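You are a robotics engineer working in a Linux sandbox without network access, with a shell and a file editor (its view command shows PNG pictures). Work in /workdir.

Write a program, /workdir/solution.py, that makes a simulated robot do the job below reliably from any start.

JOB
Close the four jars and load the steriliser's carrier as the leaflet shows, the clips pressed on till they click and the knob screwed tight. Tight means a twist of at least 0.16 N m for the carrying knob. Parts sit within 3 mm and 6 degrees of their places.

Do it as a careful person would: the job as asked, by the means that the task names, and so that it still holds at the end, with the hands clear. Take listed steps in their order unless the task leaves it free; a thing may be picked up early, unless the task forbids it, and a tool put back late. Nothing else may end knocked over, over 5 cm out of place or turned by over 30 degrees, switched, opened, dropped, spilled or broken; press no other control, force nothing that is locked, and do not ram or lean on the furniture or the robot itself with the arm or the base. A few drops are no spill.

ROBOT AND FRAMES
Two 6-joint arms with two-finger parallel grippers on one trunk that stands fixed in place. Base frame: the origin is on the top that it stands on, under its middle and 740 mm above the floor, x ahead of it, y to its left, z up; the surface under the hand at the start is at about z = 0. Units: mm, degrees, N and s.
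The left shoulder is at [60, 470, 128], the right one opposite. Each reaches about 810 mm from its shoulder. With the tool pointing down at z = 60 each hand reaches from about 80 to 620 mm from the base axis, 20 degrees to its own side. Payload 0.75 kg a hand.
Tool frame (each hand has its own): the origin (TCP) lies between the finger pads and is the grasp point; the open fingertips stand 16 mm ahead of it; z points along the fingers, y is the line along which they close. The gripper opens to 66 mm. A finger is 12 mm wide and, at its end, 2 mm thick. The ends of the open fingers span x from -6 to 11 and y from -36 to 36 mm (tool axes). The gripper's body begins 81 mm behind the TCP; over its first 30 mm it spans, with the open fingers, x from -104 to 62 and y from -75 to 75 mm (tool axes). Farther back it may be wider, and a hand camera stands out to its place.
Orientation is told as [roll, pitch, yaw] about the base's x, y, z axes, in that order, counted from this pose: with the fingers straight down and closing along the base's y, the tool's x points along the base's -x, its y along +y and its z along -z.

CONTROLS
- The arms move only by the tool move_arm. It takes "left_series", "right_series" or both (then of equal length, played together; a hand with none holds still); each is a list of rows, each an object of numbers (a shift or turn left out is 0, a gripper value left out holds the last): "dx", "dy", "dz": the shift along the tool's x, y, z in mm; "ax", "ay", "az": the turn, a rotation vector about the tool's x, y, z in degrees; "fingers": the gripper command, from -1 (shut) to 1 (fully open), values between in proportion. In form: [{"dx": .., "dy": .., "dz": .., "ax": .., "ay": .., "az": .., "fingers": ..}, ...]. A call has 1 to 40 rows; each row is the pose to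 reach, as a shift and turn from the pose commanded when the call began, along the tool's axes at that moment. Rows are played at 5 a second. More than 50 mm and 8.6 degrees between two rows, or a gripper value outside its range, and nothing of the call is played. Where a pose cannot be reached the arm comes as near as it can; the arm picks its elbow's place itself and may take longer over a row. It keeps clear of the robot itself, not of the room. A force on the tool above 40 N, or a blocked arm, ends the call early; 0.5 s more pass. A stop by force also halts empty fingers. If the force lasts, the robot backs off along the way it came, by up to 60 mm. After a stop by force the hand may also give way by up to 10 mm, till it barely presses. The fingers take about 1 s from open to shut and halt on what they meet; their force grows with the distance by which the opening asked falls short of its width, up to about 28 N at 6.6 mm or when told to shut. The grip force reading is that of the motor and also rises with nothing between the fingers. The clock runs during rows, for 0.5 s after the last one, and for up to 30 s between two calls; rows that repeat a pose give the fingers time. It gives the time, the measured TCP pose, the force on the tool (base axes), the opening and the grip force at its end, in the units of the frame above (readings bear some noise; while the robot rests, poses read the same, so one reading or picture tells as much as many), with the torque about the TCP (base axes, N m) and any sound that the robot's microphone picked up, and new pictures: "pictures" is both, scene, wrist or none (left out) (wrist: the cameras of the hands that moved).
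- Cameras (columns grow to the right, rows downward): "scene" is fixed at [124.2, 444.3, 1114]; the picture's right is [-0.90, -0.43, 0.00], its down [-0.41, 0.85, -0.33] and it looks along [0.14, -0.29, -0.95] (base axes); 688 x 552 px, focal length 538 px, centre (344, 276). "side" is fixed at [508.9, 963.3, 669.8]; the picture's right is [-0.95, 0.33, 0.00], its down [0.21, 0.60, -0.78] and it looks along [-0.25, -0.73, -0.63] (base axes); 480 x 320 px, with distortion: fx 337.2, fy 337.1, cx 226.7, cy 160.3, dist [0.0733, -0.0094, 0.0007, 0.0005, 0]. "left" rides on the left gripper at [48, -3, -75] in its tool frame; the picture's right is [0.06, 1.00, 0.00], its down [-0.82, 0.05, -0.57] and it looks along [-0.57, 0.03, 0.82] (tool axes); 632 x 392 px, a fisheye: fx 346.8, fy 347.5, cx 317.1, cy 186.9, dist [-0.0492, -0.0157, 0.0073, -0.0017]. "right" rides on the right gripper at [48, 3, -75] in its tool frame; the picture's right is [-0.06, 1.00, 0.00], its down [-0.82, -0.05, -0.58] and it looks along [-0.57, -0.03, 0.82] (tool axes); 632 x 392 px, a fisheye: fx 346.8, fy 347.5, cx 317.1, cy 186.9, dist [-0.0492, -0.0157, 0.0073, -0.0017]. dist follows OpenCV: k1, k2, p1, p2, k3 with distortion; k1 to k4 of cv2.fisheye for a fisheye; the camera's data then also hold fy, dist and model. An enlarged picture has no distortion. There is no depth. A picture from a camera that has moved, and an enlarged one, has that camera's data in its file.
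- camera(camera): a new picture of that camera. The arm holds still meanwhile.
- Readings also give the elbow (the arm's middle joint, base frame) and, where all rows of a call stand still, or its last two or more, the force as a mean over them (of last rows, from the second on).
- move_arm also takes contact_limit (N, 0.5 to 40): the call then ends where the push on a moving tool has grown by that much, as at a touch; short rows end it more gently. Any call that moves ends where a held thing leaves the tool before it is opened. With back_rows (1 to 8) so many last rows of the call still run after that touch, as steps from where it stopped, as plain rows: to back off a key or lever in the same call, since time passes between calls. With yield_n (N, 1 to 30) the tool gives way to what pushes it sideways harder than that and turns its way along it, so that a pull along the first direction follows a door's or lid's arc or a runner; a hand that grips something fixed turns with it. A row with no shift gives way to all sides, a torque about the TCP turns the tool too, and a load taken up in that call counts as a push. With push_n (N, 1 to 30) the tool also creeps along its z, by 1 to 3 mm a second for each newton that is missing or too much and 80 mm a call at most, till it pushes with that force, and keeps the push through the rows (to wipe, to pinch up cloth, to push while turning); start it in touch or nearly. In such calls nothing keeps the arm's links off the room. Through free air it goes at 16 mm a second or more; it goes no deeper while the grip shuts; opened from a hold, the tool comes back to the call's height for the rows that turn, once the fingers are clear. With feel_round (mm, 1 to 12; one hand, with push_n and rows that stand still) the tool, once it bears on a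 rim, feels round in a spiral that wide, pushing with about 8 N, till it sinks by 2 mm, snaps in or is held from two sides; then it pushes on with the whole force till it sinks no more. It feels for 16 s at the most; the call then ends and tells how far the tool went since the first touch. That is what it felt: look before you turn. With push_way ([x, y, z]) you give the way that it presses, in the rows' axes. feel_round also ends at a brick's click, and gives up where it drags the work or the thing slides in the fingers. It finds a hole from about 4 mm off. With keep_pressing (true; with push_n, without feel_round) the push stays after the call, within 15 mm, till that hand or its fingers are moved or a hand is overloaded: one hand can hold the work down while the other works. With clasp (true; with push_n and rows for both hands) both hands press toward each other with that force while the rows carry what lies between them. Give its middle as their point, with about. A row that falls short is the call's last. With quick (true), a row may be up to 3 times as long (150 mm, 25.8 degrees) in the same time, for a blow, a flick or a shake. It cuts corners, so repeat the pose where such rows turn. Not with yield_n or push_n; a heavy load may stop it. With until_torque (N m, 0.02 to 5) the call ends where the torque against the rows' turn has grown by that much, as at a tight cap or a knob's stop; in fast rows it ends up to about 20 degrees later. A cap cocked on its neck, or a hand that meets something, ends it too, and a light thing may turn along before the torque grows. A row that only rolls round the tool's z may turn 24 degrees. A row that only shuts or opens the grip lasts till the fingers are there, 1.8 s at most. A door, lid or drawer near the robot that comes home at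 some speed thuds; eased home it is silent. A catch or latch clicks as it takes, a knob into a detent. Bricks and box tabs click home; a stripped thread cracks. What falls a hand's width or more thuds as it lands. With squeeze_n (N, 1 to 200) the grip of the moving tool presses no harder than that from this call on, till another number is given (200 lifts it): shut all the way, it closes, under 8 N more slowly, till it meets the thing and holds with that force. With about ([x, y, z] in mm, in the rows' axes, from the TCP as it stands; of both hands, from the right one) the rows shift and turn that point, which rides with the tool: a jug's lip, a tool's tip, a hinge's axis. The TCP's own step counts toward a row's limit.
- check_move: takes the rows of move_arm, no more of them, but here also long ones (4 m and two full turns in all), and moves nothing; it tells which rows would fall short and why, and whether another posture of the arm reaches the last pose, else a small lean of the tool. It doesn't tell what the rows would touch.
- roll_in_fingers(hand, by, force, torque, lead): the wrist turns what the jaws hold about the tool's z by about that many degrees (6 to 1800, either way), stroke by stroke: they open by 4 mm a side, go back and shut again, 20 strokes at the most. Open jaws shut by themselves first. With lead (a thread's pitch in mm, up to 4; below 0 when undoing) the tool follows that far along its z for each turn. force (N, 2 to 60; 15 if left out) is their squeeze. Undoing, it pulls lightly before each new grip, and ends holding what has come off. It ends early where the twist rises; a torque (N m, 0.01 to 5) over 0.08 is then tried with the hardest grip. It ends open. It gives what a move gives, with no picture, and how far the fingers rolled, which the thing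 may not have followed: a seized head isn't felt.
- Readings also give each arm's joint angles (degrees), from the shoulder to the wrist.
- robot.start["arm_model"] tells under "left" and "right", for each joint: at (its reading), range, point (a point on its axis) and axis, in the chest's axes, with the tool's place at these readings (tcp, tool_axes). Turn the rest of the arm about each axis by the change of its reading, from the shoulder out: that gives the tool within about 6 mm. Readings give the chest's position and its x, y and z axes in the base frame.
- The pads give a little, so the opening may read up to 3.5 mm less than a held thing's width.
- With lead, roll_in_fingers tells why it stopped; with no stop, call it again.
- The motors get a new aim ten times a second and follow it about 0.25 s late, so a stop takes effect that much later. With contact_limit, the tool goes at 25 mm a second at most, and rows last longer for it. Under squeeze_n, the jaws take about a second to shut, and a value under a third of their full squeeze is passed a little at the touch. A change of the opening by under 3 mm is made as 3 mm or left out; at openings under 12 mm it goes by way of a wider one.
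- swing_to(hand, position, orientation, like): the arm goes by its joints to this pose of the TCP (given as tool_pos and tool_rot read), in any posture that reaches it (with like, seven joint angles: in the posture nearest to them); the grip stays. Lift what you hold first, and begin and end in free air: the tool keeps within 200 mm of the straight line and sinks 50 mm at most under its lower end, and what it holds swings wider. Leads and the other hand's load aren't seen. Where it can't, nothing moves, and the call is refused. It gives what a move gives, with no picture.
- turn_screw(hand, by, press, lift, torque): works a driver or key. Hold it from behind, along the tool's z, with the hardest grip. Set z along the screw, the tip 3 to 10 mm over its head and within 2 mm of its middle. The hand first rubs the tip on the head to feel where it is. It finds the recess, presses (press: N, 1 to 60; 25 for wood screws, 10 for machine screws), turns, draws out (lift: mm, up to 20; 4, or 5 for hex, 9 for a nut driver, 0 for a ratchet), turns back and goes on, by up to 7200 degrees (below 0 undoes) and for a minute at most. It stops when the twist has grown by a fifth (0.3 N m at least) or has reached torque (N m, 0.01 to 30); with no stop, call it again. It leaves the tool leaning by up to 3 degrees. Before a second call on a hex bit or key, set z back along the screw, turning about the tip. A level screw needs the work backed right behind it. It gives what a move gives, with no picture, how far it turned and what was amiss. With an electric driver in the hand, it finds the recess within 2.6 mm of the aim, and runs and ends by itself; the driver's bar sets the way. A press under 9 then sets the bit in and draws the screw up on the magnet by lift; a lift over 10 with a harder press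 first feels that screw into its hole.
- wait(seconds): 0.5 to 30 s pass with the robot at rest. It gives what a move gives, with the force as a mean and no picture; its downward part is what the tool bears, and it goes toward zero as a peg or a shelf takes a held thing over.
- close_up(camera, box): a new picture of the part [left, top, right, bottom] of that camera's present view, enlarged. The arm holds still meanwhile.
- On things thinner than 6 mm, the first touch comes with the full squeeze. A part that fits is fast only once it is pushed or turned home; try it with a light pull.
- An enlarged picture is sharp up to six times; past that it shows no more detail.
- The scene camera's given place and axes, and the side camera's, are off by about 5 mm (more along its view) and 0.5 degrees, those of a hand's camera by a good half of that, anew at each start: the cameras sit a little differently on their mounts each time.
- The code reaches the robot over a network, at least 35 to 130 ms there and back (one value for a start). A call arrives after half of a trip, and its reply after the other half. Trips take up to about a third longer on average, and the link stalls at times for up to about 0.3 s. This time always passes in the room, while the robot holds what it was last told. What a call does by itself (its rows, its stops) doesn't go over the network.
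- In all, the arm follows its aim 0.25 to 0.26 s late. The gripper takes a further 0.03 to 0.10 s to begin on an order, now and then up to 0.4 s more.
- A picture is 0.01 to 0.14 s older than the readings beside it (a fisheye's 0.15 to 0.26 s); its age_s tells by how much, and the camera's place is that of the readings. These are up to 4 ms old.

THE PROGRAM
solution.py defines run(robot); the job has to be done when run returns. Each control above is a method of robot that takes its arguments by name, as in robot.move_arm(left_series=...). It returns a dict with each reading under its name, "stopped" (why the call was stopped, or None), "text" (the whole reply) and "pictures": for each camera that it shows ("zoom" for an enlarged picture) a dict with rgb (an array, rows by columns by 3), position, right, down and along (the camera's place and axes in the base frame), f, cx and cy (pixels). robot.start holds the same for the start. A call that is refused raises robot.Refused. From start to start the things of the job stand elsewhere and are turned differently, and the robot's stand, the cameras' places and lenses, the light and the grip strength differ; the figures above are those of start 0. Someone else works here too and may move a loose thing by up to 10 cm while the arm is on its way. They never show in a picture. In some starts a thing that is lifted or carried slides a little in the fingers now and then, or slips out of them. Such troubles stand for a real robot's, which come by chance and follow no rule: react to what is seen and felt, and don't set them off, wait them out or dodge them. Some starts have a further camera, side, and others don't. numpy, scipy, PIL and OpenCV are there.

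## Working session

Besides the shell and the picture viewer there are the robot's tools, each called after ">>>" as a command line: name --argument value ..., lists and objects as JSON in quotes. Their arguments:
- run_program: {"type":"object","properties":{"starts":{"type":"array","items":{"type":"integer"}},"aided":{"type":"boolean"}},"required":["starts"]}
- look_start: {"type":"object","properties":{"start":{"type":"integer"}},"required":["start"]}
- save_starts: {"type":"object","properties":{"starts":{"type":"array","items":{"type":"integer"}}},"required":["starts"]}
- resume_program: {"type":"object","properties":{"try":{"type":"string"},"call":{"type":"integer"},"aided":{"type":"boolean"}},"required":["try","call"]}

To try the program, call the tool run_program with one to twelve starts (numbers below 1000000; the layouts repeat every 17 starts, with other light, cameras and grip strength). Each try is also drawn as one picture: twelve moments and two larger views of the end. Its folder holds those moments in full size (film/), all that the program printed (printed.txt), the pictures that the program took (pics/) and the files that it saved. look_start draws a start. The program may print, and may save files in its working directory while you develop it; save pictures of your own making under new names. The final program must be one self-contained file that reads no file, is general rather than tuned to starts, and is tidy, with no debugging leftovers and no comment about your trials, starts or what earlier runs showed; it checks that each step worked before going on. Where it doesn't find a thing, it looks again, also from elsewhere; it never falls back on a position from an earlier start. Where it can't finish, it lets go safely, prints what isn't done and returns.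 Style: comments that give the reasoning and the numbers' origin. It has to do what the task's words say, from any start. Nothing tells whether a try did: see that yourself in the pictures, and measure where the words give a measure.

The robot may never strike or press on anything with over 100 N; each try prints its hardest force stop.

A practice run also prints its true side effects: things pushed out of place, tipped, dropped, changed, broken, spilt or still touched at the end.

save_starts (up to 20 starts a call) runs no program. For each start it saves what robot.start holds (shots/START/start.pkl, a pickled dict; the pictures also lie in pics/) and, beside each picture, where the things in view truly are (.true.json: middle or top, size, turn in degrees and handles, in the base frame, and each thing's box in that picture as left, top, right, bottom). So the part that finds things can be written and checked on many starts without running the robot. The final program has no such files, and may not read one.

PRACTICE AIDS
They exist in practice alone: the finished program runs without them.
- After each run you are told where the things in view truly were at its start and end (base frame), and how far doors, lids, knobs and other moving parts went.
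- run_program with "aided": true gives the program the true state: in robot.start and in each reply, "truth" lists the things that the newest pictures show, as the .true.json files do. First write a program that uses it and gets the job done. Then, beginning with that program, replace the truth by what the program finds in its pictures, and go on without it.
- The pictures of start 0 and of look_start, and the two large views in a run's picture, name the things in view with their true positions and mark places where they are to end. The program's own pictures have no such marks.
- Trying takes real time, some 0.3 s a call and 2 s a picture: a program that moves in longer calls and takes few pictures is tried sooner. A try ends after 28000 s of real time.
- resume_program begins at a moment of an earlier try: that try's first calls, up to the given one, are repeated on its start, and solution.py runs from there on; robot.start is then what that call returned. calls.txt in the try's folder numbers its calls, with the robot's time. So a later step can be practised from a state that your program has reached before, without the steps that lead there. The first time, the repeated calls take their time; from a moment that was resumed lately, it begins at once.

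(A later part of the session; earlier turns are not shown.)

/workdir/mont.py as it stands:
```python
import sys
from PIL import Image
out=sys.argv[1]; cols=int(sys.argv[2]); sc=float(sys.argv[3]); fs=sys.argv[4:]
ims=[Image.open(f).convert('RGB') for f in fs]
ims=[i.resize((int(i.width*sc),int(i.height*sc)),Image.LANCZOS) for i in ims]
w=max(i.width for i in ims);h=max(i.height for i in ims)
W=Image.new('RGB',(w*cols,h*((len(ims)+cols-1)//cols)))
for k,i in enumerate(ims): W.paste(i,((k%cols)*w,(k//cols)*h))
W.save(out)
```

```bash
cd /workdir; grep -vE "cal |settle" runs/041_start272/out.txt | awk -F'[][]' '$2>=54 && $2<=141' | cut -c1-260 | head -60; echo ......; grep -vE "cal |settle" runs/041_start272/out.txt | awk -F'[][]' '$2>=940' | grep -E "found|EXAMINE|TROUBLE|truth|plan|look_around" | cut -c1-240 | head -120
```

```text
[54] TROUBLE the left camera's views of the carrier do not agree ['  File "solution.py", line 1585, in set_up', '    ~~~~~~~~~~~~~~~~~~~~~~~~~~~~~~~~~~~~~~~^^^^^^^^^^^^^^^', '    raise Trouble(f"the {arm.side} camera\'s views of the carrier do not agree")']
[70] scene carrier [417.73 -38.96   0.23  -0.02  -0.01 -88.93] 0.8876493526620624
[70]   found leaflet ['[704. 256. 131.] 0.32/0.98']
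[70]   found stand ['[ 578. -156.   23.] 0.77/0.81']
[70]   found seal ['[ 228. -133.   17.] 0.77/0.97', '[ 217. -385.   17.] 0.79/0.96', '[ 225. -217.   17.] 0.76/0.96', '[ 221. -301.   17.] 0.76/0.95']
[70]   found rack ['[ 228. -259.    2.] 0.26/0.96']
[70]   found cherry jar ['[203. 306.  39.] 0.73/0.66']
[70]   found bean jar ['[499. 336.  39.] 0.66/0.65']
[70]   found mirabelle jar ['[487. 590.  39.] 0.67/0.71']
[70]   found damson jar ['[562.  75.  39.] 0.39/0.71']
[70]   found lid ['[561. 183.   9.] 0.57/0.87', '[436. 454.   9.] 0.57/0.86', '[219. 423.   9.] 0.58/0.82', '[185.  46.   9.] 0.53/0.81']
[70]   found knob ['[ 516. -372.   17.] 0.93/0.85']
[70]   found thermometer ['[ 578. -156.   98.] 0.98/0.94']
[70]   found clip ['[ 652. -235.    7.] 0.39/0.74', '[ 315. -241.    7.] 0.35/0.72', '[ 538. -254.    7.] 0.40/0.67', '[564. -12.   7.] 0.33/0.57']
[70] missing ['clip']
[137] look_around [563.68 -12.45   7.01] ['clip']
[141]   found clip ['[564. -13.   7.] 0.32/0.74']
[141] carrier [417.73 -38.96   0.     0.     0.   -88.93]
[141] leaflet [629.29 256.68   0.     0.1   -0.38  -0.  ]
[141] stand [ 577.85 -155.63    0.     -0.1     0.06   86.95]
[141] seal [ 233.94 -133.     16.      0.15   -0.07  177.35]
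[141] seal [ 222.47 -384.99   16.      0.15   -0.12  177.24]
[141] seal [ 230.08 -217.     16.      0.15   -0.08  177.29]
[141] seal [ 226.28 -301.05   16.      0.11   -0.12  177.24]
[141] rack [ 228.41 -259.14   -0.      0.08    0.11   -2.58]
[141] cherry jar [202.41 306.45   0.     0.32   0.1    3.08]
[141] bean jar [498.94 335.16   0.    -0.35   0.08   9.44]
[141] mirabelle jar [486.42 590.45   0.     0.07   0.13   0.5 ]
[141] damson jar [562.05  75.01   0.    -0.14  -0.25   0.57]
[141] lid [560.85 183.03  -0.    -0.02   0.06   0.19]
[141] lid [435.72 453.91   0.    -0.03   0.06   0.53]
[141] lid [219.37 423.05   0.    -0.02   0.01   1.14]
[141] lid [185.39  45.56   0.    -0.    -0.04   0.8 ]
[141] knob [ 516.45 -371.55    0.     -0.04   -0.14   -4.64]
[141] thermometer [ 577.32 -155.39    6.      0.09    0.07   -0.54]
[141] clip [ 659.02 -237.24    7.     71.64   65.48   65.49]
[141] clip [ 307.74 -242.      7.     70.32  -67.51  -67.65]
[141] clip [ 533.91 -245.07    7.     17.03 -118.65 -118.44]
[141] clip [555.59 -20.83   7.    84.89 -35.45 -35.51]
[141] plan [('left', 2, 10, [370.0, 7.0])] 1.13
......
[940]    truth spring clip [551.0, -19.0, 7.0] -44.0 90 [0.0, 14.0]
[940] TROUBLE the clip cannot be brought to its place from where it seems to be ['                      ~~~~^^^^^^^^^^^^^^^^^^^^^^^^^^^^^^^^^^^^^^^^^^^^^^^^^^^^^^^^', '                           ^^^^^^^^^^^^^^^^^^^^^^^^^^^^^^^^^^^^^^^^^^^^^
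[940] look_around [563.91 -12.6    0.  ] ['clip']
[944]   found clip ['[564. -13.   7.] 0.31/0.68']
[952] EXAMINE clip [564.27 -12.79   7.01] {0} [] score 0.41 [554.24 -22.43   7.17  84.65 -34.65 -35.17] 89.56124160784854
[952]    truth spring clip [551.0, -19.0, 7.0] -44.0 90 [0.0, 14.0]
[952] EXAMINE clip [564.27 -12.79   7.01] {0} [14, 30] score 0.41 [554.24 -22.43   7.17  84.65 -34.65 -35.17] 89.56124160784854
[952]    truth spring clip [551.0, -19.0, 7.0] -44.0 90 [0.0, 14.0]
[969]   found clip ['[ 652. -235.    7.] 0.39/0.73', '[563. -13.   7.] 0.29/0.56']
[969]   found clip ['[466. -77.   7.] 0.35/0.52', '[392. -49.   7.] 0.48/0.46', '[389.  48.   7.] 0.34/0.44', '[534. -23.   7.] 0.41/0.40', '[471.  34.   7.] 0.33/0.41']
[977] EXAMINE clip [466.48 -76.58   7.01] {0, 104, 12.0, 114, 26, 91, 93} [] score 0.30 [ 450.26 -101.33   38.52  -76.71 -162.33    0.08] 179.53469920094886
[977]    truth spring clip [551.0, -19.0, 7.0] -44.0 90 [0.0, 14.0]
[977] EXAMINE clip [466.48 -76.58   7.01] {0, 104, 12.0, 114, 26, 91, 93} [14, 30] score 0.30 [ 450.26 -101.33   38.52  -76.71 -162.33    0.08] 179.53469920094886
[977]    truth spring clip [551.0, -19.0, 7.0] -44.0 90 [0.0, 14.0]
[983] EXAMINE clip [392.09 -49.19   7.01] {0, 26, 12.0, 93} [] score 0.24 [ 364.86  -57.33  101.97 -179.02   -5.33   -2.6 ] 178.11992580291468
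[983]    truth spring clip [551.0, -19.0, 7.0] -44.0 90 [0.0, 14.0]
[983] EXAMINE clip [392.09 -49.19   7.01] {0, 26, 12.0, 93} [14, 30] score 0.30 [ 362.82  -17.67   34.81  -50.75 -153.86  -16.31] 159.36339690835584
[983]    truth spring clip [551.0, -19.0, 7.0] -44.0 90 [0.0, 14.0]
[983]   found clip ['[ 652. -235.    7.] 0.39/0.73', '[495. -94.   7.] 0.59/0.48', '[498.   2.   7.] 0.54/0.46', '[366. -95.   7.] 0.22/0.49', '[370.  19.   7.] 0.33/0.38', '[403.  -6.   7.] 0.22/0.34']
[989] EXAMINE clip [494.99 -94.37   7.  ] {0, 104, 12.0, 26, 91, 93} [] score 0.23 [498.99 -96.55  32.82  -1.5    0.03  66.88] 1.4145594985522252
[989]    truth spring clip [551.0, -19.0, 7.0] -44.0 90 [0.0, 14.0]
[989] EXAMINE clip [494.99 -94.37   7.  ] {0, 104, 12.0, 26, 91, 93} [14, 30] score 0.23 [498.99 -96.55  32.82  -1.5    0.03  66.88] 1.4145594985522252
[989]    truth spring clip [551.0, -19.0, 7.0] -44.0 90 [0.0, 14.0]
[1001] EXAMINE clip [497.57   2.23   6.99] {0, 90, 104, 12.0, 26, 93} [] score 0.26 [ 509.07   23.81   27.18  -74.26 -162.49    1.6 ] 178.30745481013395
[1001]    truth spring clip [551.0, -19.0, 7.0] -44.0 90 [0.0, 14.0]
[1001] EXAMINE clip [497.57   2.23   6.99] {0, 90, 104, 12.0, 26, 93} [14, 30] score 0.26 [ 496.66   10.88  111.33  -91.04 -133.06  -36.84] 150.45776850417926
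[1001]    truth spring clip [551.0, -19.0, 7.0] -44.0 90 [0.0, 14.0]
[1005] look_around [ 120. -600.    0.] ['clip']
[1008]   found clip []
[1008]   found clip []
[1011] look_around [120. 600.   0.] ['clip']
[1014]   found clip []
[1014]   found clip []
[1017] look_around [ 330. -600.    0.] ['clip']
[1020]   found clip []
[1020]   found clip []
[1023] look_around [120. 400.   0.] ['clip']
[1026]   found clip []
[1026]   found clip []
[1030] look_around [ 120. -400.    0.] ['clip']
[1033]   found clip []
[1033]   found clip []
[1033] look_around [ 540. -600.    0.] ['clip']
[1036]   found clip ['[ 650. -237.    7.] 0.35/0.66']
[1036]   found clip ['[ 650. -237.    7.] 0.35/0.66']
[1039] look_around [330. 600.   0.] ['clip']
[1042]   found clip []
[1042]   found clip []
[1042] look_around [120.   0.   0.] ['clip']
[1045]   found clip []
[1045]   found clip []
[1045] look_around [330. 400.   0.] ['clip']
[1048]   found clip []
[1048]   found clip []
[1048] look_around [120. 200.   0.] ['clip']
[1051]   found clip []
[1051]   found clip ['[326. -20.   7.] 0.25/0.39']
[1055] look_around [ 120. -200.    0.] ['clip']
[1058]   found clip ['[16. 84. 17.] 0.21/0.56']
[1068] EXAMINE clip [16.08 83.55 16.9 ] {0} [] score 0.18 [-5.03 54.13 10.36 90.73  4.07  4.2 ] 90.79244504343903
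[1068]    truth spring clip [551.0, -19.0, 7.0] -44.0 90 [0.0, 14.0]
[1068] EXAMINE clip [16.08 83.55 16.9 ] {0} [14, 30] score 0.23 [  8.4   50.25  13.5   24.09 154.1  -23.58] 151.93882445205136
[1068]    truth spring clip [551.0, -19.0, 7.0] -44.0 90 [0.0, 14.0]
[1068]   found clip ['[16. 84. 17.] 0.21/0.56']
[1072] look_around [ 330. -400.    0.] ['clip']
[1075]   found clip []
[1075]   found clip []
[1078] look_around [330. 200.   0.] ['clip']
[1081]   found clip []
[1081]   found clip ['[556. -43.   7.] 0.41/0.44', '[435.  69.  17.] 0.22/0.45']
[1081] look_around [330.   0.   0.] ['clip']
[1084]   found clip ['[ 647. -254.    7.] 0.28/0.52']
[1084]   found clip ['[326. -84.  17.] 0.21/0.61', '[498. -95.  17.] 0.26/0.58', '[ 647. -254.    7.] 0.28/0.52', '[552. -12.   7.] 0.40/0.45', '[368.  10.   7.] 0.39/0.45', '[ 427. -154.    7.] 0.21/0.44']
[1094] EXAMINE clip [326.25 -84.46  16.91] {0, 26, 12.0} [] score 0.16 [309.79 -68.34  15.22   0.45   0.24  96.98] 0.45199145879024266
[1094]    truth spring clip [551.0, -19.0, 7.0] -44.0 90 [0.0, 14.0]
[1094] EXAMINE clip [326.25 -84.46  16.91] {0, 26, 12.0} [14, 30] score 0.24 [315.21 -66.8   15.41 106.45 117.16 -30.64] 151.22364117816568
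[1094]    truth spring clip [551.0, -19.0, 7.0] -44.0 90 [0.0, 14.0]
[1094] look_around [ 330. -200.    0.] ['clip']
[1097]   found clip ['[ 650. -236.    7.] 0.38/0.70']
[1097]   found clip ['[ 650. -236.    7.] 0.38/0.70', '[367. -90.   7.] 0.44/0.47', '[473. -83.   7.] 0.30/0.48', '[545. -28.   7.] 0.38/0.43', '[493. -47.   7.] 0.23/0.42']
[1097] look_around [ 540. -400.    0.] ['clip']
[1100]   found clip ['[ 651. -237.    7.] 0.37/0.68']
[1100]   found clip ['[ 651. -237.    7.] 0.37/0.68', '[ 370. -109.    7.] 0.44/0.43', '[ 437. -131.    7.] 0.37/0.38']
[1100] look_around [ 540. -200.    0.] ['clip']
[1103]   found clip ['[ 650. -237.    7.] 0.36/0.75', '[559. -14.   7.] 0.28/0.64']
[1103]   found clip ['[ 650. -237.    7.] 0.36/0.75', '[463. -21.  17.] 0.30/0.72', '[461.  83.   7.] 0.41/0.57', '[480.  25.  17.] 0.29/0.57', '[ 478. -102.    7.] 0.43/0.39', '[517. -22.   7.] 0.28/0.44']
[1110] EXAMINE clip [463.  -20.7  16.9] {0, 90, 104, 12.0, 114, 26, 93} [] score 0.23 [444.05   1.    34.7   92.06 152.49  -0.27] 178.11461817285118
[1110]    truth spring clip [551.0, -19.0, 7.0] -44.0 90 [0.0, 14.0]
[1110] EXAMINE clip [463.  -20.7  16.9] {0, 90, 104, 12.0, 114, 26, 93} [14, 30] score 0.27 [447.48  -9.89 127.9  -11.72  -1.06  85.83] 10.693208064471838
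[1110]    truth spring clip [551.0, -19.0, 7.0] -44.0 90 [0.0, 14.0]
[1121] EXAMINE clip [461.48  83.07   7.  ] {0} [] score 0.20 [ 463.84   67.64    2.99  -49.58 -172.45   -0.26] 179.41455540171788
[1121]    truth spring clip [551.0, -19.0, 7.0] -44.0 90 [0.0, 14.0]
[1121] EXAMINE clip [461.48  83.07   7.  ] {0} [14, 30] score 0.25 [ 437.45   68.77   21.25  -18.15 -147.51    7.46] 148.29542710397072
[1121]    truth spring clip [551.0, -19.0, 7.0] -44.0 90 [0.0, 14.0]
[1121] look_around [540.   0.   0.] ['clip']
[1124]   found clip ['[562. -15.   7.] 0.32/0.76']
[1124]   found clip ['[562. -15.   7.] 0.27/0.76', '[340. -69.  17.] 0.36/0.66', '[375.  45.  17.] 0.30/0.58', '[470.  21.   7.] 0.30/0.52']
[1133] EXAMINE clip [340.37 -68.51  16.9 ] {0, 90, 104, 12.0, 26, 93} [] score 0.24 [319.01 -47.91   3.76 111.8  140.96  -1.81] 178.8430386146366
[1133]    truth spring clip [551.0, -19.0, 7.0] -44.0 90 [0.0, 14.0]
[1133] EXAMINE clip [340.37 -68.51  16.9 ] {0, 90, 104, 12.0, 26, 93} [14, 30] score 0.28 [ 336.43  -89.22   22.31  -75.99 -143.66   -6.67] 162.03503600987756
[1133]    truth spring clip [551.0, -19.0, 7.0] -44.0 90 [0.0, 14.0]
[1137] look_around [540. 200.   0.] ['clip']
[1140]   found clip ['[ 650. -235.    7.] 0.37/0.76', '[562. -15.   7.] 0.38/0.72']
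[1140]   found clip ['[ 650. -235.    7.] 0.37/0.76', '[562. -15.   7.] 0.30/0.72', '[464.  35.  17.] 0.31/0.63', '[ 479. -190.    7.] 0.48/0.52', '[465. -46.   7.] 0.31/0.51']
[1146] EXAMINE clip [464.48  35.12  16.9 ] {0, 90, 104, 12.0, 114, 26, 93} [] score 0.29 [ 448.12   15.72    9.35 -168.39  -58.58    1.05] 178.160785769239
[1146]    truth spring clip [551.0, -19.0, 7.0] -44.0 90 [0.0, 14.0]
[1146] EXAMINE clip [464.48  35.12  16.9 ] {0, 90, 104, 12.0, 114, 26, 93} [14, 30] score 0.29 [ 448.12   15.72    9.35 -168.39  -58.58    1.05] 178.160785769239
[1146]    truth spring clip [551.0, -19.0, 7.0] -44.0 90 [0.0, 14.0]
[1146] look_around [540. 400.   0.] ['clip']
[1149]   found clip []
[1149]   found clip []
[1149] look_around [540. 600.   0.] ['clip']
[1152]   found clip []
[1152]   found clip []
[1152] plan [('right', 27, 30, [390.0, -434.0]), ('right', 4, 45, [371.0, 6.0])] 4.46
[1179] plan [('right', 4, 45, [371.0, 6.0])] 2.46
[1213]    truth spring clip [364.0, 4.0, 100.0] 92.0 0 [83.0, 117.0]
[1226]    truth spring clip [364.0, 3.0, 99.0] 92.0 0 [82.0, 116.0]
[1243]   found clip ['[563. -13.   7.] 0.29/0.56']
[1253] EXAMINE clip [563.46 -12.58   7.01] {0} [] score 0.43 [554.93 -22.2    6.32  85.43 -35.13 -33.97] 90.55932068480466
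```

```bash
cd /workdir; cat src/g_find.py; cat dev/lib.py; cat dev/rec.py
```

```text
# ---------------------------------------------------------------------------------------------
# Finding things anywhere on the table
# ---------------------------------------------------------------------------------------------
# Colour proposes places, and the fit of the edges decides. Colours are first balanced so that the
# table has this one, which takes out each camera's cast and brightness.
TABLE_COLOUR = np.array([122.0, 138.0, 144.0])
PLAN_STEP = 2.0
PLAN_X, PLAN_Y = np.arange(-60, 860, PLAN_STEP), np.arange(-780, 780, PLAN_STEP)


def close_to(values, wanted, width):
    return np.exp(-0.5 * ((values - wanted) / width) ** 2)


def has_hue(wanted, width, vivid=0.42):
    """The hue counts in full from the saturation vivid on."""
    def cue(colours):
        hue, saturation, _ = cv2.split(cv2.cvtColor(colours, cv2.COLOR_RGB2HSV))
        return close_to(wrap(hue - wanted), 0, width) * np.clip(1.4 * saturation / vivid - 0.4, 0, 1)
    return cue


def has_tint(red, blue, width):
    """For pale things: red and blue are given as parts of green."""
    def cue(colours):
        r, g, b = cv2.split(colours + 4)
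        return close_to(r / g, red, width) * close_to(b / g, blue, width)
    return cue


def is_bright(colours):
    return np.clip((brightness(colours) - 148) / 25, 0, 1)


def is_dark(colours):
    return np.clip((100 - colours.mean(-1)) / 35, 0, 1)


def is_rough(colours):
    """Bare steel mirrors the table's colour, and shows only by its glints and shadows."""
    smooth = cv2.medianBlur(colours.clip(0, 255).astype(np.uint8), 21)
    return np.clip(length(colours - smooth) / 30 - 0.3, 0, 1)


class Rest:
    """A way to lie: the pose over the middle of the thing's patch of colour, that patch's height,
    and the turns about the upright that look different."""

    def __init__(self, pose, height, turns=np.arange(0, 360, 8)):
        self.pose, self.height, self.turns = pose, height, turns


class Kind:
    """What the things of one sort look like, and how they may lie.

    cue rates colours, and patch is the ring (inner and outer radius) that it fills. The rests in
    fallen, and fallen_cue, are only for a thing that may have slipped from the fingers. A thing
    counts as seen when its cue and its edges reach the first two numbers in enough. The third is
    for the edges in a close look, where chance fits do worse, but mirroring steel and glass too.
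    """

    def __init__(self, name, count, shape, cue, patch, enough, rests, fallen=(), fallen_cue=None, spread=12, step=2):
        self.name, self.count, self.shape, self.cue, self.patch = name, count, shape, cue, patch
        self.enough, self.rests, self.fallen, self.fallen_cue = enough, rests, fallen, fallen_cue or cue
        self.spread, self.step = spread, step
        self.points = np.vstack([[0, 0, 0], shape.edges[:, POINT]])


def upright(height, turns=(0,)):
    return Rest(np.eye(4), height, turns)


def overturned(angle, middle, height):
    """The pose of a thing that is tipped over, with this point of its axis at this height."""
    return shift(0, 0, height) @ turn("y", angle) @ shift(0, 0, -middle)


# The flange is wider than the body, so a jar on its side lifts its mouth by 2 degrees.
JAR_ON_SIDE = Rest(overturned(87.8, 40, 27.2), 45)
LID_ON_EDGE = Rest(overturned(90, 11, 28.5), 12)
KNOB_ON_SIDE = Rest(overturned(90, 22, 18), 28)
CLIP_ON_SIDE = Rest(shift(0, 0, 7) @ turn("x", 90) @ shift(0, 0, 6), 7)
CLIP_ON_LEGS = Rest(shift(0, 0, 23.4), 7, np.arange(0, 180, 8))
WOOD = has_hue(33, 12)

LEAFLET = Kind("leaflet", 1, LEAFLET_SHAPE, is_bright, (0, 210), (0.1, 0.4),
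               [Rest(shift(-70), 60, np.arange(-15, 16, 3))], spread=112, step=8)
CARRIER = Kind("carrier", 1, CARRIER_SHAPE, has_tint(1.02, 0.98, 0.05), (0, 105), (0.3, 0.5, 0.5),
               [upright(16, np.arange(0, 90, 3))])
STAND = Kind("stand", 1, stand_shape(), WOOD, (0, 40), (0.6, 0.6), [upright(25, np.arange(0, 90, 6))])
RACK = Kind("rack", 1, RACK_SHAPE, WOOD, (0, 170), (0.06, 0.5), [upright(6, np.arange(0, 180, 4))], spread=96, step=8)
SEAL = Kind("seal", 4, seal_shape(), has_hue(16, 9), (22, 29), (0.35, 0.6, 0.48), [Rest(shift(0, 0, 16), 20)],
            [Rest(np.eye(4), 3)])
# The fruit is vivid in the open mouth, and dull through the glass of a jar that has fallen over.
JARS = [Kind(name + " jar", 1, JAR_SHAPE, has_hue(hue, width), (0, 25), (0.25, 0.35, 0.36), [upright(45), JAR_ON_SIDE],
             [Rest(overturned(180, 81, 0), 45, [0])], has_hue(hue, width, dull))
        for name, hue, width, dull in (("cherry", 358, 14, 0.25), ("bean", 100, 22, 0.16),
                                       ("mirabelle", 47, 10, 0.4), ("damson", 282, 25, 0.1))]
LID = Kind("lid", 4, LID_SHAPE, has_tint(0.92, 0.95, 0.04), (0, 28), (0.25, 0.6, 0.6), [upright(12)],
           [Rest(overturned(180, 17, 0), 12, [0]), LID_ON_EDGE])
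KNOB = Kind("knob", 1, KNOB_SHAPE, is_dark, (0, 18), (0.6, 0.55, 0.55), [upright(28)],
            [Rest(overturned(180, 33, 0), 28, [0]), KNOB_ON_SIDE])
THERMOMETER = Kind("thermometer", 1, THERMOMETER_SHAPE, has_hue(4, 12), (0, 9), (0.4, 0.6, 0.56),
                   [Rest(shift(0, 0, 6), 185, [0])], [Rest(overturned(89.5, 177, 8.5), 10, np.arange(0, 360, 2))])
CLIP = Kind("clip", 4, clip_shape(), is_rough, (0, 34), (0.19, 0.57, 0.48), [CLIP_ON_SIDE, CLIP_ON_LEGS],
            [Rest(shift(0, 0, 10.4) @ turn("x", 180), 7, np.arange(0, 180, 8))])
# Big and plain things come first, since what they cover is left out when looking for the rest.
KINDS = [CARRIER, LEAFLET, STAND, SEAL, RACK, *JARS, LID, KNOB, THERMOMETER, CLIP]


class Thing:
    def __init__(self, kind, pose):
        self.kind, self.pose = kind, pose

    @property
    def points(self):
        return apply(self.pose, self.kind.points)

    @property
    def middle(self):
        return (self.points.min(0) + self.points.max(0)) / 2

    def near(self, other, distance):
        return length(self.middle - other.middle) < distance

    def shape_from(self, eye):
        end_on = abs(unit(eye - self.middle) @ self.pose[:3, 2]) > 0.75
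        return FLANGE_SHAPE if self.kind in JARS and end_on else self.kind.shape

    def blocks(self):
        yaw, top = bearing(self.pose[:3, 0]), self.points[:, 2].max()
        if self.kind is CARRIER:
            (x, y, _), tube = apply(self.pose, [[0, 0, 0], [0, TUBE_Y, 0]])
            return [block(x, y, RING_TOP, 107), block(x, y, WASHER_TOP, 9), block(x, y, STUD_TOP, 4),
                    block(*tube[:2], TUBE_TOP, 11.2)]
        if self.kind is LEAFLET:    # steps that cover its slope and its back leg
            return [block(*apply(self.pose, [[150 + front / 2, 0, 0]])[0, :2], (front + 15) * 1.73, 0,
                          (150 - front / 2, 212), yaw) for front in range(0, 150, 15)]
        if self.kind is SEAL and lean(self.pose) < 10:
            ring, tab = apply(self.pose, [[0, 0, 0], [34, 0, 0]])
            return [block(*ring[:2], top, 28.6), block(*tab[:2], top, 7)]
        if self.kind in (*JARS, LID, KNOB, THERMOMETER) and lean(self.pose) < 10:
            return [block(*self.middle[:2], top, np.ptp(self.points[:, 0]) / 2)]
        centre, size, angle = cv2.minAreaRect(self.points[:, :2].astype(np.float32))
        return [block(*centre, 16 if self.kind is RACK else top, 0, np.divide(size, 2), angle)]


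def plan_view(view, height):
    """The balanced colours on a level plane, seen from above, and where the picture shows them."""
    def make():
        pixels = view.pixels(grid(PLAN_X, PLAN_Y, [height])).reshape(len(PLAN_X), len(PLAN_Y), 2)
        soft = view.layer("soft", lambda: cv2.GaussianBlur(view.colours, (0, 0), 1.0))
        colours, shown = cv2.remap(soft, pixels.astype(np.float32), None, cv2.INTER_LINEAR), view.shows(pixels)
        middle = shown & (np.abs(PLAN_X - 330) < 280)[:, None] & (np.abs(PLAN_Y) < 580)
        bluer = colours[middle] if middle.any() else TABLE_COLOUR[None]
        bluer = bluer[bluer[:, 2] - bluer[:, 0] >= np.median(bluer[:, 2] - bluer[:, 0])]
        return (colours * TABLE_COLOUR / np.median(bluer, 0)).astype(np.float32), shown, pixels
    return view.layer(("plan", height), make)


def off_table(view):
    """For each place of the plan, how far it lies beyond the table's edge; below 0 on the table."""
    def make():
        colours, shown, _ = plan_view(view, 0)
        bare = shown & (has_tint(0.887, 1.042, 0.05)(colours) > 0.3) & (colours[..., 1] > 80)
        wide = cv2.morphologyEx(bare.astype(np.uint8), cv2.MORPH_OPEN, np.ones((13, 13)))
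        outline = np.zeros_like(wide)
        if wide.any():
            cv2.fillConvexPoly(outline, cv2.convexHull(cv2.findNonZero(wide)), 1)
        beyond = PLAN_STEP * (ndimage.distance_transform_edt(1 - outline) - ndimage.distance_transform_edt(outline))
        robot = np.min([beside(PLAN_X[:, None], PLAN_Y, part) for part in ROBOT_BLOCKS], 0)
        return np.where(robot > 5, beyond, np.inf)
    return view.layer("table", make)


def patches(kind, cue, view, cover, height):
    """The places where the kind's colour makes its patch at this height, and how clearly it does."""
    inner, outer = kind.patch
    colours, _, pixels = plan_view(view, height)
    span = np.arange(-(outer + 20) // PLAN_STEP, (outer + 20) // PLAN_STEP + 1) * PLAN_STEP
    radius = np.hypot(span[:, None], span)
    patch = (radius >= inner) & (radius <= outer)
    round_it = (radius < inner - 6) | (np.abs(radius - outer - 12) < 6)
    # A tall thing may lean out over the edge, while the floor's pattern would pass for low ones.
    free = cover.shows(pixels) & (off_table(view) < min(20, 3 * height - 30))
    rating = cv2.filter2D(cue(colours).astype(np.float32) * free, -1, patch / patch.sum() - round_it / round_it.sum()) * free
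    peaks = np.argwhere((rating == ndimage.maximum_filter(rating, outer)) & (rating > kind.enough[0]))
    return [(PLAN_X[i], PLAN_Y[j], rating[i, j]) for i, j in peaks[np.argsort(-rating[tuple(peaks.T)])][:3 * kind.count]]


def search(kind, view, others, fallen=False):
    """The things of this kind that the view may show beside the others, the surest first.

    Each comes with the margin by which its edges fit better than they have to.
    """
    rests, cue = ([*kind.rests, *kind.fallen], kind.fallen_cue) if fallen else (kind.rests, kind.cue)
    cover = view.at(view.pose)
    for other in others:
        if {kind, other.kind} not in ({SEAL, RACK}, {THERMOMETER, STAND}):
            cover.hide(other.points, 4 * view.scale(other.pose))
    found = []
    for height in {rest.height for rest in rests}:
        for x, y, clearness in patches(kind, cue, view, cover, height):
            fits = {rest: locate(kind.shape, cover, shift(x, y) @ turn("z", rest.turns) @ rest.pose,
                                 [3 * kind.step, 3 * kind.step, 6, 0.4, 0.4, 10], kind.spread, kind.step)
                    for rest in rests if rest.height == height}
            rest = max(fits, key=lambda rest: fits[rest].score + 0.08 * (rest is rests[0]))
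            # Its height is better known from how it rests than from its size in the picture.
            fit, sight = fits[rest], fits[rest].pose[:3, 3] - view.eye
            thing = Thing(kind, shift(*(sight * (rest.pose[2, 3] - fit.pose[2, 3]) / sight[2])) @ fit.pose)
            thing.cue, thing.score, thing.seen = clearness, fit.score, fit.seen  # DEV
            found.append((thing, fit.score - kind.enough[1] - (fit.seen < 0.45), fit.score + 0.3 * clearness))
    view.layers = {"table": off_table(view)}      # the others are large, and few are needed twice
    found.sort(key=lambda entry: (entry[1] < 0, -entry[2]))
    return [(thing, margin) for i, (thing, margin, _) in enumerate(found)
            if not any(thing.near(better, 25) for better, _, _ in found[:i])]


def tab_turn(view, pose):
    """The turn that brings a seal's tab to where the picture shows the ring's colour beside the ring."""
    angles = np.arange(-180, 180)
    ring, tabs = (view.pixels(apply(pose @ turn("z", angles), grid(*spans, [2.5])))
                  for spans in (([25.8], [0]), ([32, 35, 38], [-4, -2, 0, 2, 4])))
    hue = np.median(cv2.cvtColor(view.sample(view.colours, ring), cv2.COLOR_RGB2HSV)[..., 0])
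    filled = np.mean(has_hue(hue, 6)(view.sample(view.colours, tabs)) * view.shows(tabs), 1)
    return angles[ndimage.gaussian_filter1d(filled, 2, mode="wrap").argmax()] if filled.max() > 0.5 else 0


def ways_to_lie(thing, levels, tips):
    """The poses at this thing's place: in each of its rests, on each level, and leaning by the tips."""
    kind = thing.kind
    rested = np.vstack([turn("z", rest.turns) @ rest.pose for rest in (*kind.rests, *kind.fallen)])
    poses = np.vstack([rested, *(turn("z", around) @ turn("y", tip) @ turn("z", -around) @ rested
                                 for tip in tips for around in range(0, 360, 45))])
    points = apply(poses, kind.points[::5])
    low, high = points.min(1), points.max(1)
    aside = thing.middle[:2] - (low + high)[:, :2] / 2
    return np.vstack([shift(*aside.T, level - low[:, 2]) @ poses for level in levels])


import pickle,glob,sys,time,os
from PIL import Image
exec(''.join(open(f).read() for f in sorted(glob.glob('/workdir/src/[a-z]_*.py'))))
np.set_printoptions(suppress=True,precision=2,linewidth=220)
def load(d): return pickle.load(open(d+'/rec.pkl','rb'))
def rpy(p,r):
    T=shift(*p);T[:3,:3]=Rotation.from_euler('xyz',r,degrees=True).as_matrix();return T@FINGERS_DOWN
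def dots(view,P,im=None,sc=1,col=(255,0,0),r=1):
    if im is None: im=cv2.resize(view.rgb,None,fx=sc,fy=sc,interpolation=cv2.INTER_CUBIC)
    sc=im.shape[1]/view.rgb.shape[1]
    for u in view.pixels(P):
        if np.all(np.abs(u)<5000): cv2.circle(im,(int((u[0]+.5)*sc*8-4),int((u[1]+.5)*sc*8-4)),int(8*r),col,-1,cv2.LINE_AA,3)
    return im
def sheet(ims,f,cols,w=None):
    if w: ims=[cv2.resize(i,(w,int(i.shape[0]*w/i.shape[1])),interpolation=cv2.INTER_AREA) for i in ims]
    H=max(i.shape[0] for i in ims);W=max(i.shape[1] for i in ims);o=np.zeros((H*((len(ims)-1)//cols+1),W*cols,3),np.uint8)
    for k,i in enumerate(ims): o[k//cols*H:k//cols*H+i.shape[0],k%cols*W:k%cols*W+i.shape[1]]=i if i.ndim==3 else i[...,None]
    Image.fromarray(o).save(f)
def stitched(S):
    v=View(S['scene']);big=np.zeros((552*3,688*3,3),np.uint8);c=v.centre*3
    for t in S['tiles']:
        w=View(t);k=3*v.focal[0]/w.focal[0];x,y=np.rint((c-k*w.centre)/3).astype(int).clip(0)
        g=v.rgb[y:y+184,x:x+229].mean()/w.rgb.mean()
        cv2.warpAffine(np.clip(w.rgb*g,0,255).astype(np.uint8),np.array([[k,0,c[0]-k*w.centre[0]],[0,k,c[1]-k*w.centre[1]]]),big.shape[1::-1],big,cv2.INTER_LINEAR,cv2.BORDER_TRANSPARENT)
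    return View(dict(S['scene'],rgb=big,f=v.focal[0]*3,cx=c[0],cy=c[1]))
def log(*a): print(*a)
SAVE={}
def views(run,lo=0,hi=1e9):
    out=[]
    def each():
        if not os.path.exists(f'/workdir/runs/{run}/views.pkl'): yield from load('/workdir/runs/'+run)[2]['views'];return
        with open(f'/workdir/runs/{run}/views.pkl','rb') as f:
            while f.peek(1): yield pickle.load(f)
    for call,d,pose,pil in each():
        if not lo<=call<=hi: continue
        v=object.__new__(View);v.__dict__.update(d);v.rgb=cv2.imdecode(d['rgb'],1);v.layers={}
        v.hidden=np.unpackbits(d['hidden'])[:v.rgb.shape[0]*v.rgb.shape[1]].reshape(v.rgb.shape[:2])>0
        out.append((call,v,pose,pil))
    return out
import json
def pic(f):
    d=json.load(open(f+'.json'));d['rgb']=np.array(Image.open(f+'.png').convert('RGB'));return d
def loadsnap(f):
    class U(pickle.Unpickler):
        def persistent_load(s,p): return None if p[0]=='robot' else globals()[p[1]] if p[0]=='class' else (lambda k:HANDLING[k] if p[0]=='handling' else k)(next(k for k in KINDS if k.name==p[1]))
    job=U(open(f,'rb')).load()
    for v in [job.scene]+[a.lens for a in job.arms]: v.layers={}
    return job
def show(*a,**k): pass
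def unpack(d):
    v=object.__new__(View);v.__dict__.update(d);v.rgb=cv2.imdecode(d['rgb'],1);v.layers={}
    v.hidden=np.unpackbits(d['hidden'])[:v.rgb.shape[0]*v.rgb.shape[1]].reshape(v.rgb.shape[:2])>0
    return v


# ---- development harness (not part of the solution)
import pickle as _pk, time as _tm, traceback as _tb
np.set_printoptions(suppress=True,precision=2,linewidth=220)
def _strip(r):
    if not isinstance(r,dict): return r
    r=dict(r)
    if r.get('pictures'): r['pictures']={k:{a:b for a,b in v.items() if a!='rgb'} for k,v in r['pictures'].items()}
    return r
class _Rec:
    def __init__(s,robot):
        s._r=robot;s.start=robot.start;s.Refused=robot.Refused;s.calls=[];s.truth=robot.start.get('truth')
    def __getattr__(s,name):
        f=getattr(s._r,name)
        def g(**k):
            try: r=f(**k)
            except s.Refused as e:
                s.calls.append((name,k,('refused',str(e))));log('REFUSED',name,str(e)[:300]);raise
            s.calls.append((name,k,_strip(r)))
            if r.get('truth'): s.truth=r['truth']
            if r.get('t',0)>3600 or _tm.process_time()>1400: raise RuntimeError('dev cap')
            return r
        return g
_out=None;_rec=None;_t0=_tm.time();SAVE={}
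def log(*a):
    global _out
    if _out is None: _out=open('out.txt','w')
    print(f'[{len(_rec.calls)+_base if _rec else 0}]',*a,file=_out,flush=True)
def show(view,shape,pose,pillars=(),tag=''):
    im=view.rgb.copy();e,c,fr=shape.outline(view,pose,pillars)
    for u,f in zip(view.pixels(apply(pose,e[:,:3])),fr):
        if np.all(np.abs(u)<5000): cv2.circle(im,(int(u[0]*8),int(u[1]*8)),10 if f else 6,(255,0,255) if f else (0,255,255),-1,cv2.LINE_AA,3)
    cv2.putText(im,f'{len(_rec.calls)+_base} {tag}',(5,30),0,1,(255,255,0),2)
    global _n;_n+=1
    cv2.imwrite(f'v{len(_rec.calls)+_base:04d}_{_n:03d}.jpg',im[...,::-1])
    with open('views.pkl','ab') as f: _pk.dump((len(_rec.calls)+_base,pack(view),pose,pillars),f)
def pack(view): return dict(view.__dict__,layers={},rgb=cv2.imencode('.png',view.rgb)[1],hidden=np.packbits(view.hidden))
_n=0;_base=0
def snap(job):
    K={id(k):k.name for k in KINDS};T={id(t):i for i,t in enumerate(job.things)}
    class P(_pk.Pickler):
        def persistent_id(s,o):
            if isinstance(o,Kind): return ('kind',o.name)
            if isinstance(o,_Rec): return ('robot',)
            if isinstance(o,Handling): return ('handling',next(k.name for k in HANDLING if HANDLING[k] is o))
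            if isinstance(o,type) and o.__name__ in globals() and globals()[o.__name__] is o: return ('class',o.__name__)
        def reducer_override(s,o):
            if type(o).__name__ in('Arm','View','Thing','Lead','Job','Hands','Seat','Grip','Load'): return (object.__new__,(type(o),),{k:v for k,v in o.__dict__.items() if k!='layers'})
            return NotImplemented
    with open(f's{len(_rec.calls)+_base:04d}.snap','wb') as f: P(f).dump(job)
def restore(run,call):
    global _base;_base=call
    class U(_pk.Unpickler):
        def persistent_load(s,p): return _rec if p[0]=='robot' else globals()[p[1]] if p[0]=='class' else (lambda k:HANDLING[k] if p[0]=='handling' else k)(next(k for k in KINDS if k.name==p[1]))
    job=U(open(f'/workdir/runs/{run}/s{call:04d}.snap','rb')).load()
    for v in [job.scene]+[a.lens for a in job.arms]: v.layers={}
    return job
def truth(name,near):
    ts=[t for t in (_rec.truth or []) if name.split()[-1] in t['name']]
    if ts: t=min(ts,key=lambda t:length(np.array(t['centre'])-near));log('   truth',t['name'],t['centre'],t['yaw'],t['tilt'],t['foot_top_z'])
_run=run
def run(robot):
    global _rec
    _rec=_Rec(robot)
    try: _run(_rec)
    except Exception:
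        log(_tb.format_exc());print(_tb.format_exc()[-400:])
    finally:
        log('real time',round(_tm.time()-_t0),'cpu',round(_tm.process_time()),'peak',__import__('resource').getrusage(0).ru_maxrss//1024)
        _pk.dump((_strip(robot.start),_rec.calls,SAVE),open('rec.pkl','wb'))
_fresh=_run
def _run(robot):
    if robot.start['t']<1: return _fresh(robot)
    import glob
    for run_,call in RESUME:
        b=restore(run_,call)
        if abs(max(a.reply['t'] for a in b.arms)-robot.start['t'])<12: break
    else: raise RuntimeError('no snap %s'%robot.start['t'])
    for a in b.arms: a.__dict__.setdefault('stopped',None)
    b.__dict__.setdefault('handy',set());b.__dict__.setdefault('false_alarms',0)
    b.move=None
    if 'resumed' in globals(): return resumed(b)
    try_to(b.work);b.withdraw();print(b.undone())
```

```bash
cd /workdir; ls runs/041_start272 | grep -v "^v0\|^v1\|^s" ; ls runs/041_start272/*.snap | tr '\n' ' '; ls runs/041_start272/v095* runs/041_start272/v125*; ls runs/041_start272/film | head -20
```

```text
calls.txt
film
film.png
out.txt
pics
printed.txt
rec.pkl
views.pkl
runs/041_start272/s0054.snap runs/041_start272/s0141.snap runs/041_start272/s0168.snap runs/041_start272/s0179.snap runs/041_start272/s0201.snap runs/041_start272/s0210.snap runs/041_start272/s0232.snap runs/041_start272/s0247.snap runs/041_start272/s0307.snap runs/041_start272/s0316.snap runs/041_start272/s0338.snap runs/041_start272/s0357.snap runs/041_start272/s0383.snap runs/041_start272/s0417.snap runs/041_start272/s0441.snap runs/041_start272/s0455.snap runs/041_start272/s0469.snap runs/041_start272/s0477.snap runs/041_start272/s0508.snap runs/041_start272/s0533.snap runs/041_start272/s0556.snap runs/041_start272/s0570.snap runs/041_start272/s0604.snap runs/041_start272/s0627.snap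 runs/041_start272/s0640.snap runs/041_start272/s0665.snap runs/041_start272/s0676.snap runs/041_start272/s0700.snap runs/041_start272/s0715.snap runs/041_start272/s0739.snap runs/041_start272/s0748.snap runs/041_start272/s0834.snap runs/041_start272/s0859.snap runs/041_start272/s0911.snap runs/041_start272/s0940.snap runs/041_start272/s1203.snap runs/041_start272/s1226.snap runs/041_start272/s1389.snap runs/041_start272/v0952_120.jpg
runs/041_start272/v0952_121.jpg
runs/041_start272/v0952_122.jpg
runs/041_start272/v0952_123.jpg
runs/041_start272/v1253_175.jpg
runs/041_start272/v1253_176.jpg
runs/041_start272/v1253_177.jpg
runs/041_start272/v1253_178.jpg
runs/041_start272/v1259_179.jpg
runs/041_start272/v1259_180.jpg
runs/041_start272/v1259_181.jpg
runs/041_start272/v1259_182.jpg
00_0s.png
01_89s.png
02_152s.png
03_332s.png
04_634s.png
05_966s.png
06_1190s.png
07_1634s.png
08_2274s.png
09_2916s.png
10_3118s.png
11_3601s.png
```

```bash
cd /workdir; python3 mont.py /tmp/m.png 3 0.8 runs/041_start272/film/00_0s.png runs/041_start272/film/07_1634s.png runs/041_start272/film/11_3601s.png runs/041_start272/v0952_120.jpg runs/041_start272/v0952_121.jpg runs/041_start272/v1259_179.jpg
```

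```text
(no output)
```

View /tmp/m.png

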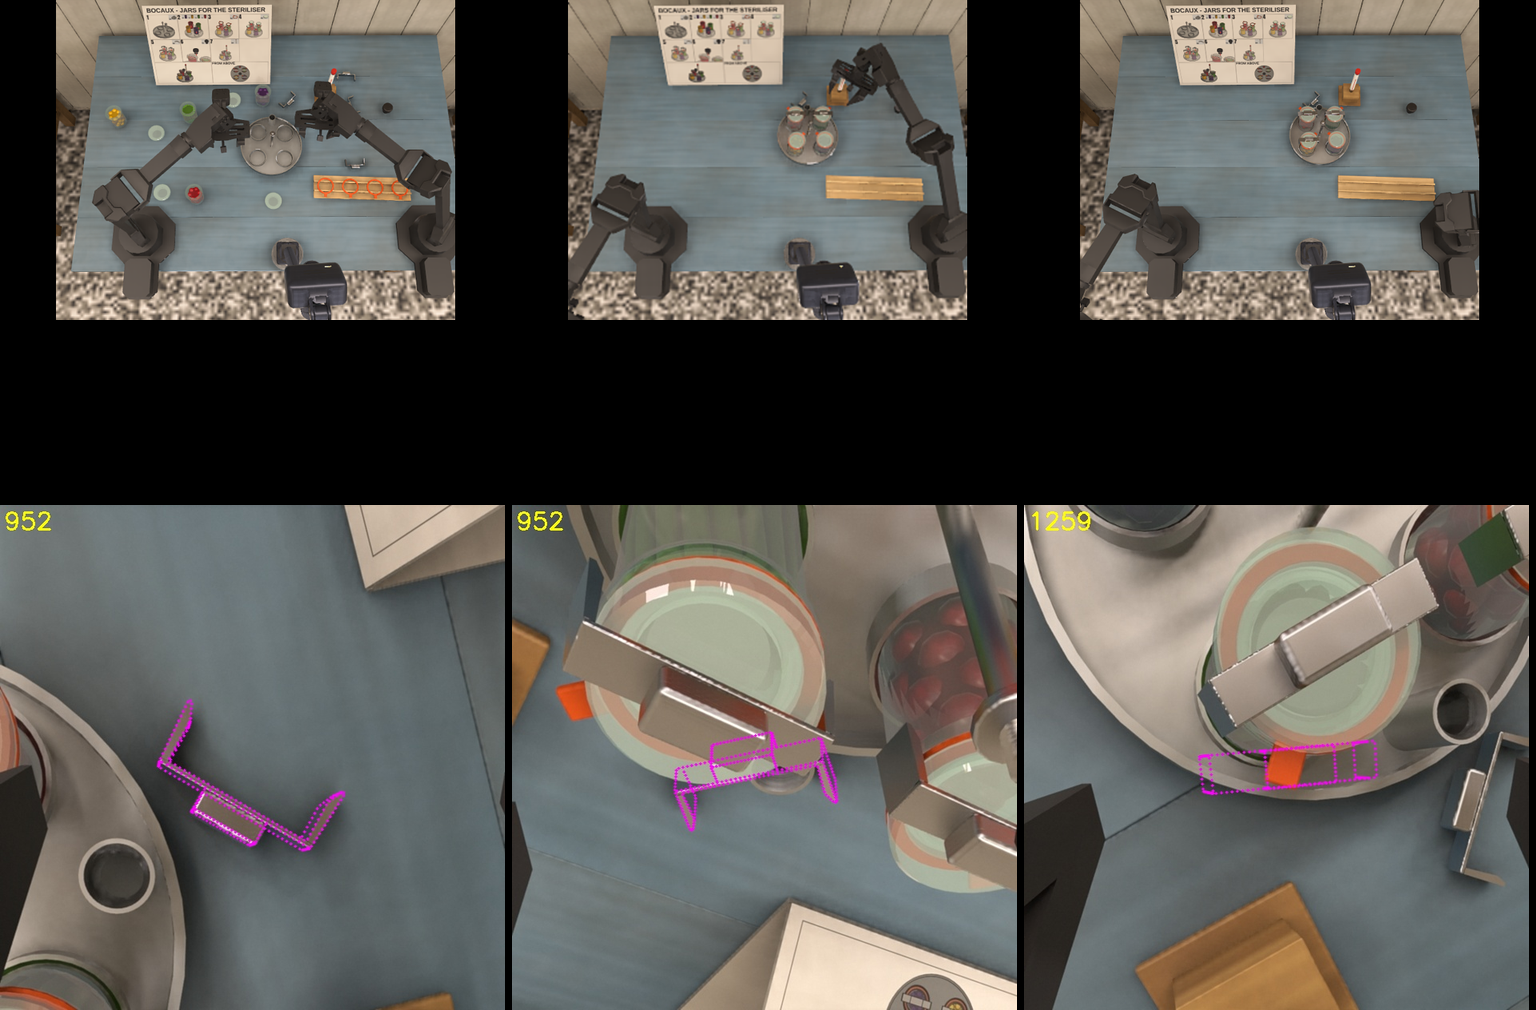

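```bash
cd /workdir; cat dev/slips.py; cat /tmp/t23.py; for r in runs/0{38,39,40,41}_*; do echo "$r: $(tail -c 300 $r/printed.txt | tail -1 | cut -c1-80) | T=$(grep -c TROUBLE $r/out.txt)"; done
```

```text
# usage: slips.py run...  -> every stop, with time since the grip closed and the tool's height
exec(open('dev/lib.py').read())
for d in sorted(sum((glob.glob('runs/'+a+'*') for a in sys.argv[1:]),[])):
    if not os.path.exists(d+'/rec.pkl'): continue
    st,calls,S=load(d);tg=None;n=0
    for i,(name,k,r) in enumerate(calls):
        if not isinstance(r,dict) or 't' not in r: continue
        for side in('left','right'):
            rows=k.get(side+'_series')
            if rows and rows[-1].get('fingers')==-1 and r[side+'_grip_width']>1: tg=(r['t'],np.array(r[side+'_tool_pos']),side,r[side+'_grip_width']);n+=1
        if r.get('stopped') and 'torque' not in r['stopped'] and 'force' not in r['stopped'] and tg:
            print(d[5:],i+1,name,'w',tg[3],'dt %.1f'%(r['t']-tg[0]),'moved',np.array(r[tg[2]+'_tool_pos'])-tg[1],r['stopped'][:70],r.get('heard'))
    print(d[5:],'grips',n)
exec(open('/workdir/dev/lib.py').read())
def log(*a): print(*a)
job=loadsnap('runs/040_start259/s0248.snap')
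t=job.all(JARS[3])[0];print(t.pose[:3,3])
h=HANDLING[t.kind]
def go(blocks,tag):
 print(tag)
 for height in (42,60,74.5):
  for depth in (10,2):
    for tilt in (30,40,50,60,70,80,90,-40,-50,-60,-70,-80,-90):
        g=Grip(pinch(height,tilt,depth),51.4 if height<70 else 57.2,0.3,False)
        hh=Handling([g],np.arange(0,360,3),14,[],0.3)
        for arm in job.arms:
            c=turn_costs(arm,hh,g,t.pose[None],blocks,True)[0,0]
            if np.isfinite(c.min()): print(height,depth,tilt,arm.side,c.min().round(2),np.arange(0,360,3)[np.isfinite(c)][[0,-1]],gravity_load(arm.solve(t.pose@hh.turns[c.argmin()]@g.pose))[1].round(1))
go(job.blocks(t,*job.all(THERMOMETER)),'no thermometer')
JOINT_LOW[2]=16;JOINT_LOW[4]=3
go(job.blocks(t),'relaxed')
print(job.robot, open('/workdir/start0/pics/000_scene.json').read()[:100])
import pickle
S=pickle.load(open(sorted(glob.glob('shots/*/start.pkl'))[0],'rb'));print([(j['at'],j['range']) for j in S['arm_model']['right']['joints']] if 'joints' in S['arm_model']['right'] else S['arm_model']['right'])
runs/038_start223: The jars are closed and the carrier is loaded. | T=3
runs/038_start232: Not done: thermometer not in place (1) | T=12
runs/038_start235: Not done: thermometer not in place (1) | T=10
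runs/038_start236: Not done: thermometer not in place (1) | T=10
runs/038_start237: The jars are closed and the carrier is loaded. | T=0
runs/038_start238: The jars are closed and the carrier is loaded. | T=4
runs/038_start239: The jars are closed and the carrier is loaded. | T=0
runs/038_start240: Not done: seal not in place (1); lid not in place (4); clip not in place (4); kn | T=9
runs/038_start241: The jars are closed and the carrier is loaded. | T=1
runs/038_start242: The jars are closed and the carrier is loaded. | T=4
runs/038_start243: The jars are closed and the carrier is loaded. | T=0
runs/038_start244: The jars are closed and the carrier is loaded. | T=2
runs/039_start245: The jars are closed and the carrier is loaded. | T=0
runs/039_start246: The jars are closed and the carrier is loaded. | T=3
runs/039_start247: The jars are closed and the carrier is loaded. | T=3
runs/039_start248: The jars are closed and the carrier is loaded. | T=0
runs/039_start249: The jars are closed and the carrier is loaded. | T=2
runs/039_start250: The jars are closed and the carrier is loaded. | T=3
runs/039_start251: The jars are closed and the carrier is loaded. | T=1
runs/039_start252: The jars are closed and the carrier is loaded. | T=2
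runs/039_start253: The jars are closed and the carrier is loaded. | T=9
runs/039_start255: Not done: thermometer not in place (1) | T=10
runs/039_start257: The jars are closed and the carrier is loaded. | T=3
runs/039_start260: The jars are closed and the carrier is loaded. | T=0
runs/040_start256: The jars are closed and the carrier is loaded. | T=0
runs/040_start258: The jars are closed and the carrier is loaded. | T=0
runs/040_start259: Not done: damson jar not in place (1); seal not in place (4); lid not in place ( | T=7
runs/040_start261: The jars are closed and the carrier is loaded. | T=2
runs/040_start262: Not done: damson jar not in place (1); seal not in place (4); lid not in place ( | T=1
runs/040_start263: The jars are closed and the carrier is loaded. | T=1
runs/040_start264: The jars are closed and the carrier is loaded. | T=0
runs/040_start265: The jars are closed and the carrier is loaded. | T=2
runs/040_start266: The jars are closed and the carrier is loaded. | T=1
runs/040_start267: The jars are closed and the carrier is loaded. | T=1
runs/040_start268: The jars are closed and the carrier is loaded. | T=1
runs/040_start269: The jars are closed and the carrier is loaded. | T=0
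runs/041_start270: The jars are closed and the carrier is loaded. | T=3
runs/041_start271: The jars are closed and the carrier is loaded. | T=1
runs/041_start272:  | T=4
runs/041_start273: The jars are closed and the carrier is loaded. | T=3
runs/041_start274: The jars are closed and the carrier is loaded. | T=1
runs/041_start275: Not done: lid not in place (1); clip not in place (4); knob not in place (1); th | T=8
runs/041_start276: The jars are closed and the carrier is loaded. | T=1
runs/041_start277: Not done: cherry jar not in place (1); seal not in place (4); lid not in place ( | T=2
runs/041_start278: The jars are closed and the carrier is loaded. | T=0
runs/041_start279: The jars are closed and the carrier is loaded. | T=0
runs/041_start280: The jars are closed and the carrier is loaded. | T=2
runs/041_start281: The jars are closed and the carrier is loaded. | T=1
```

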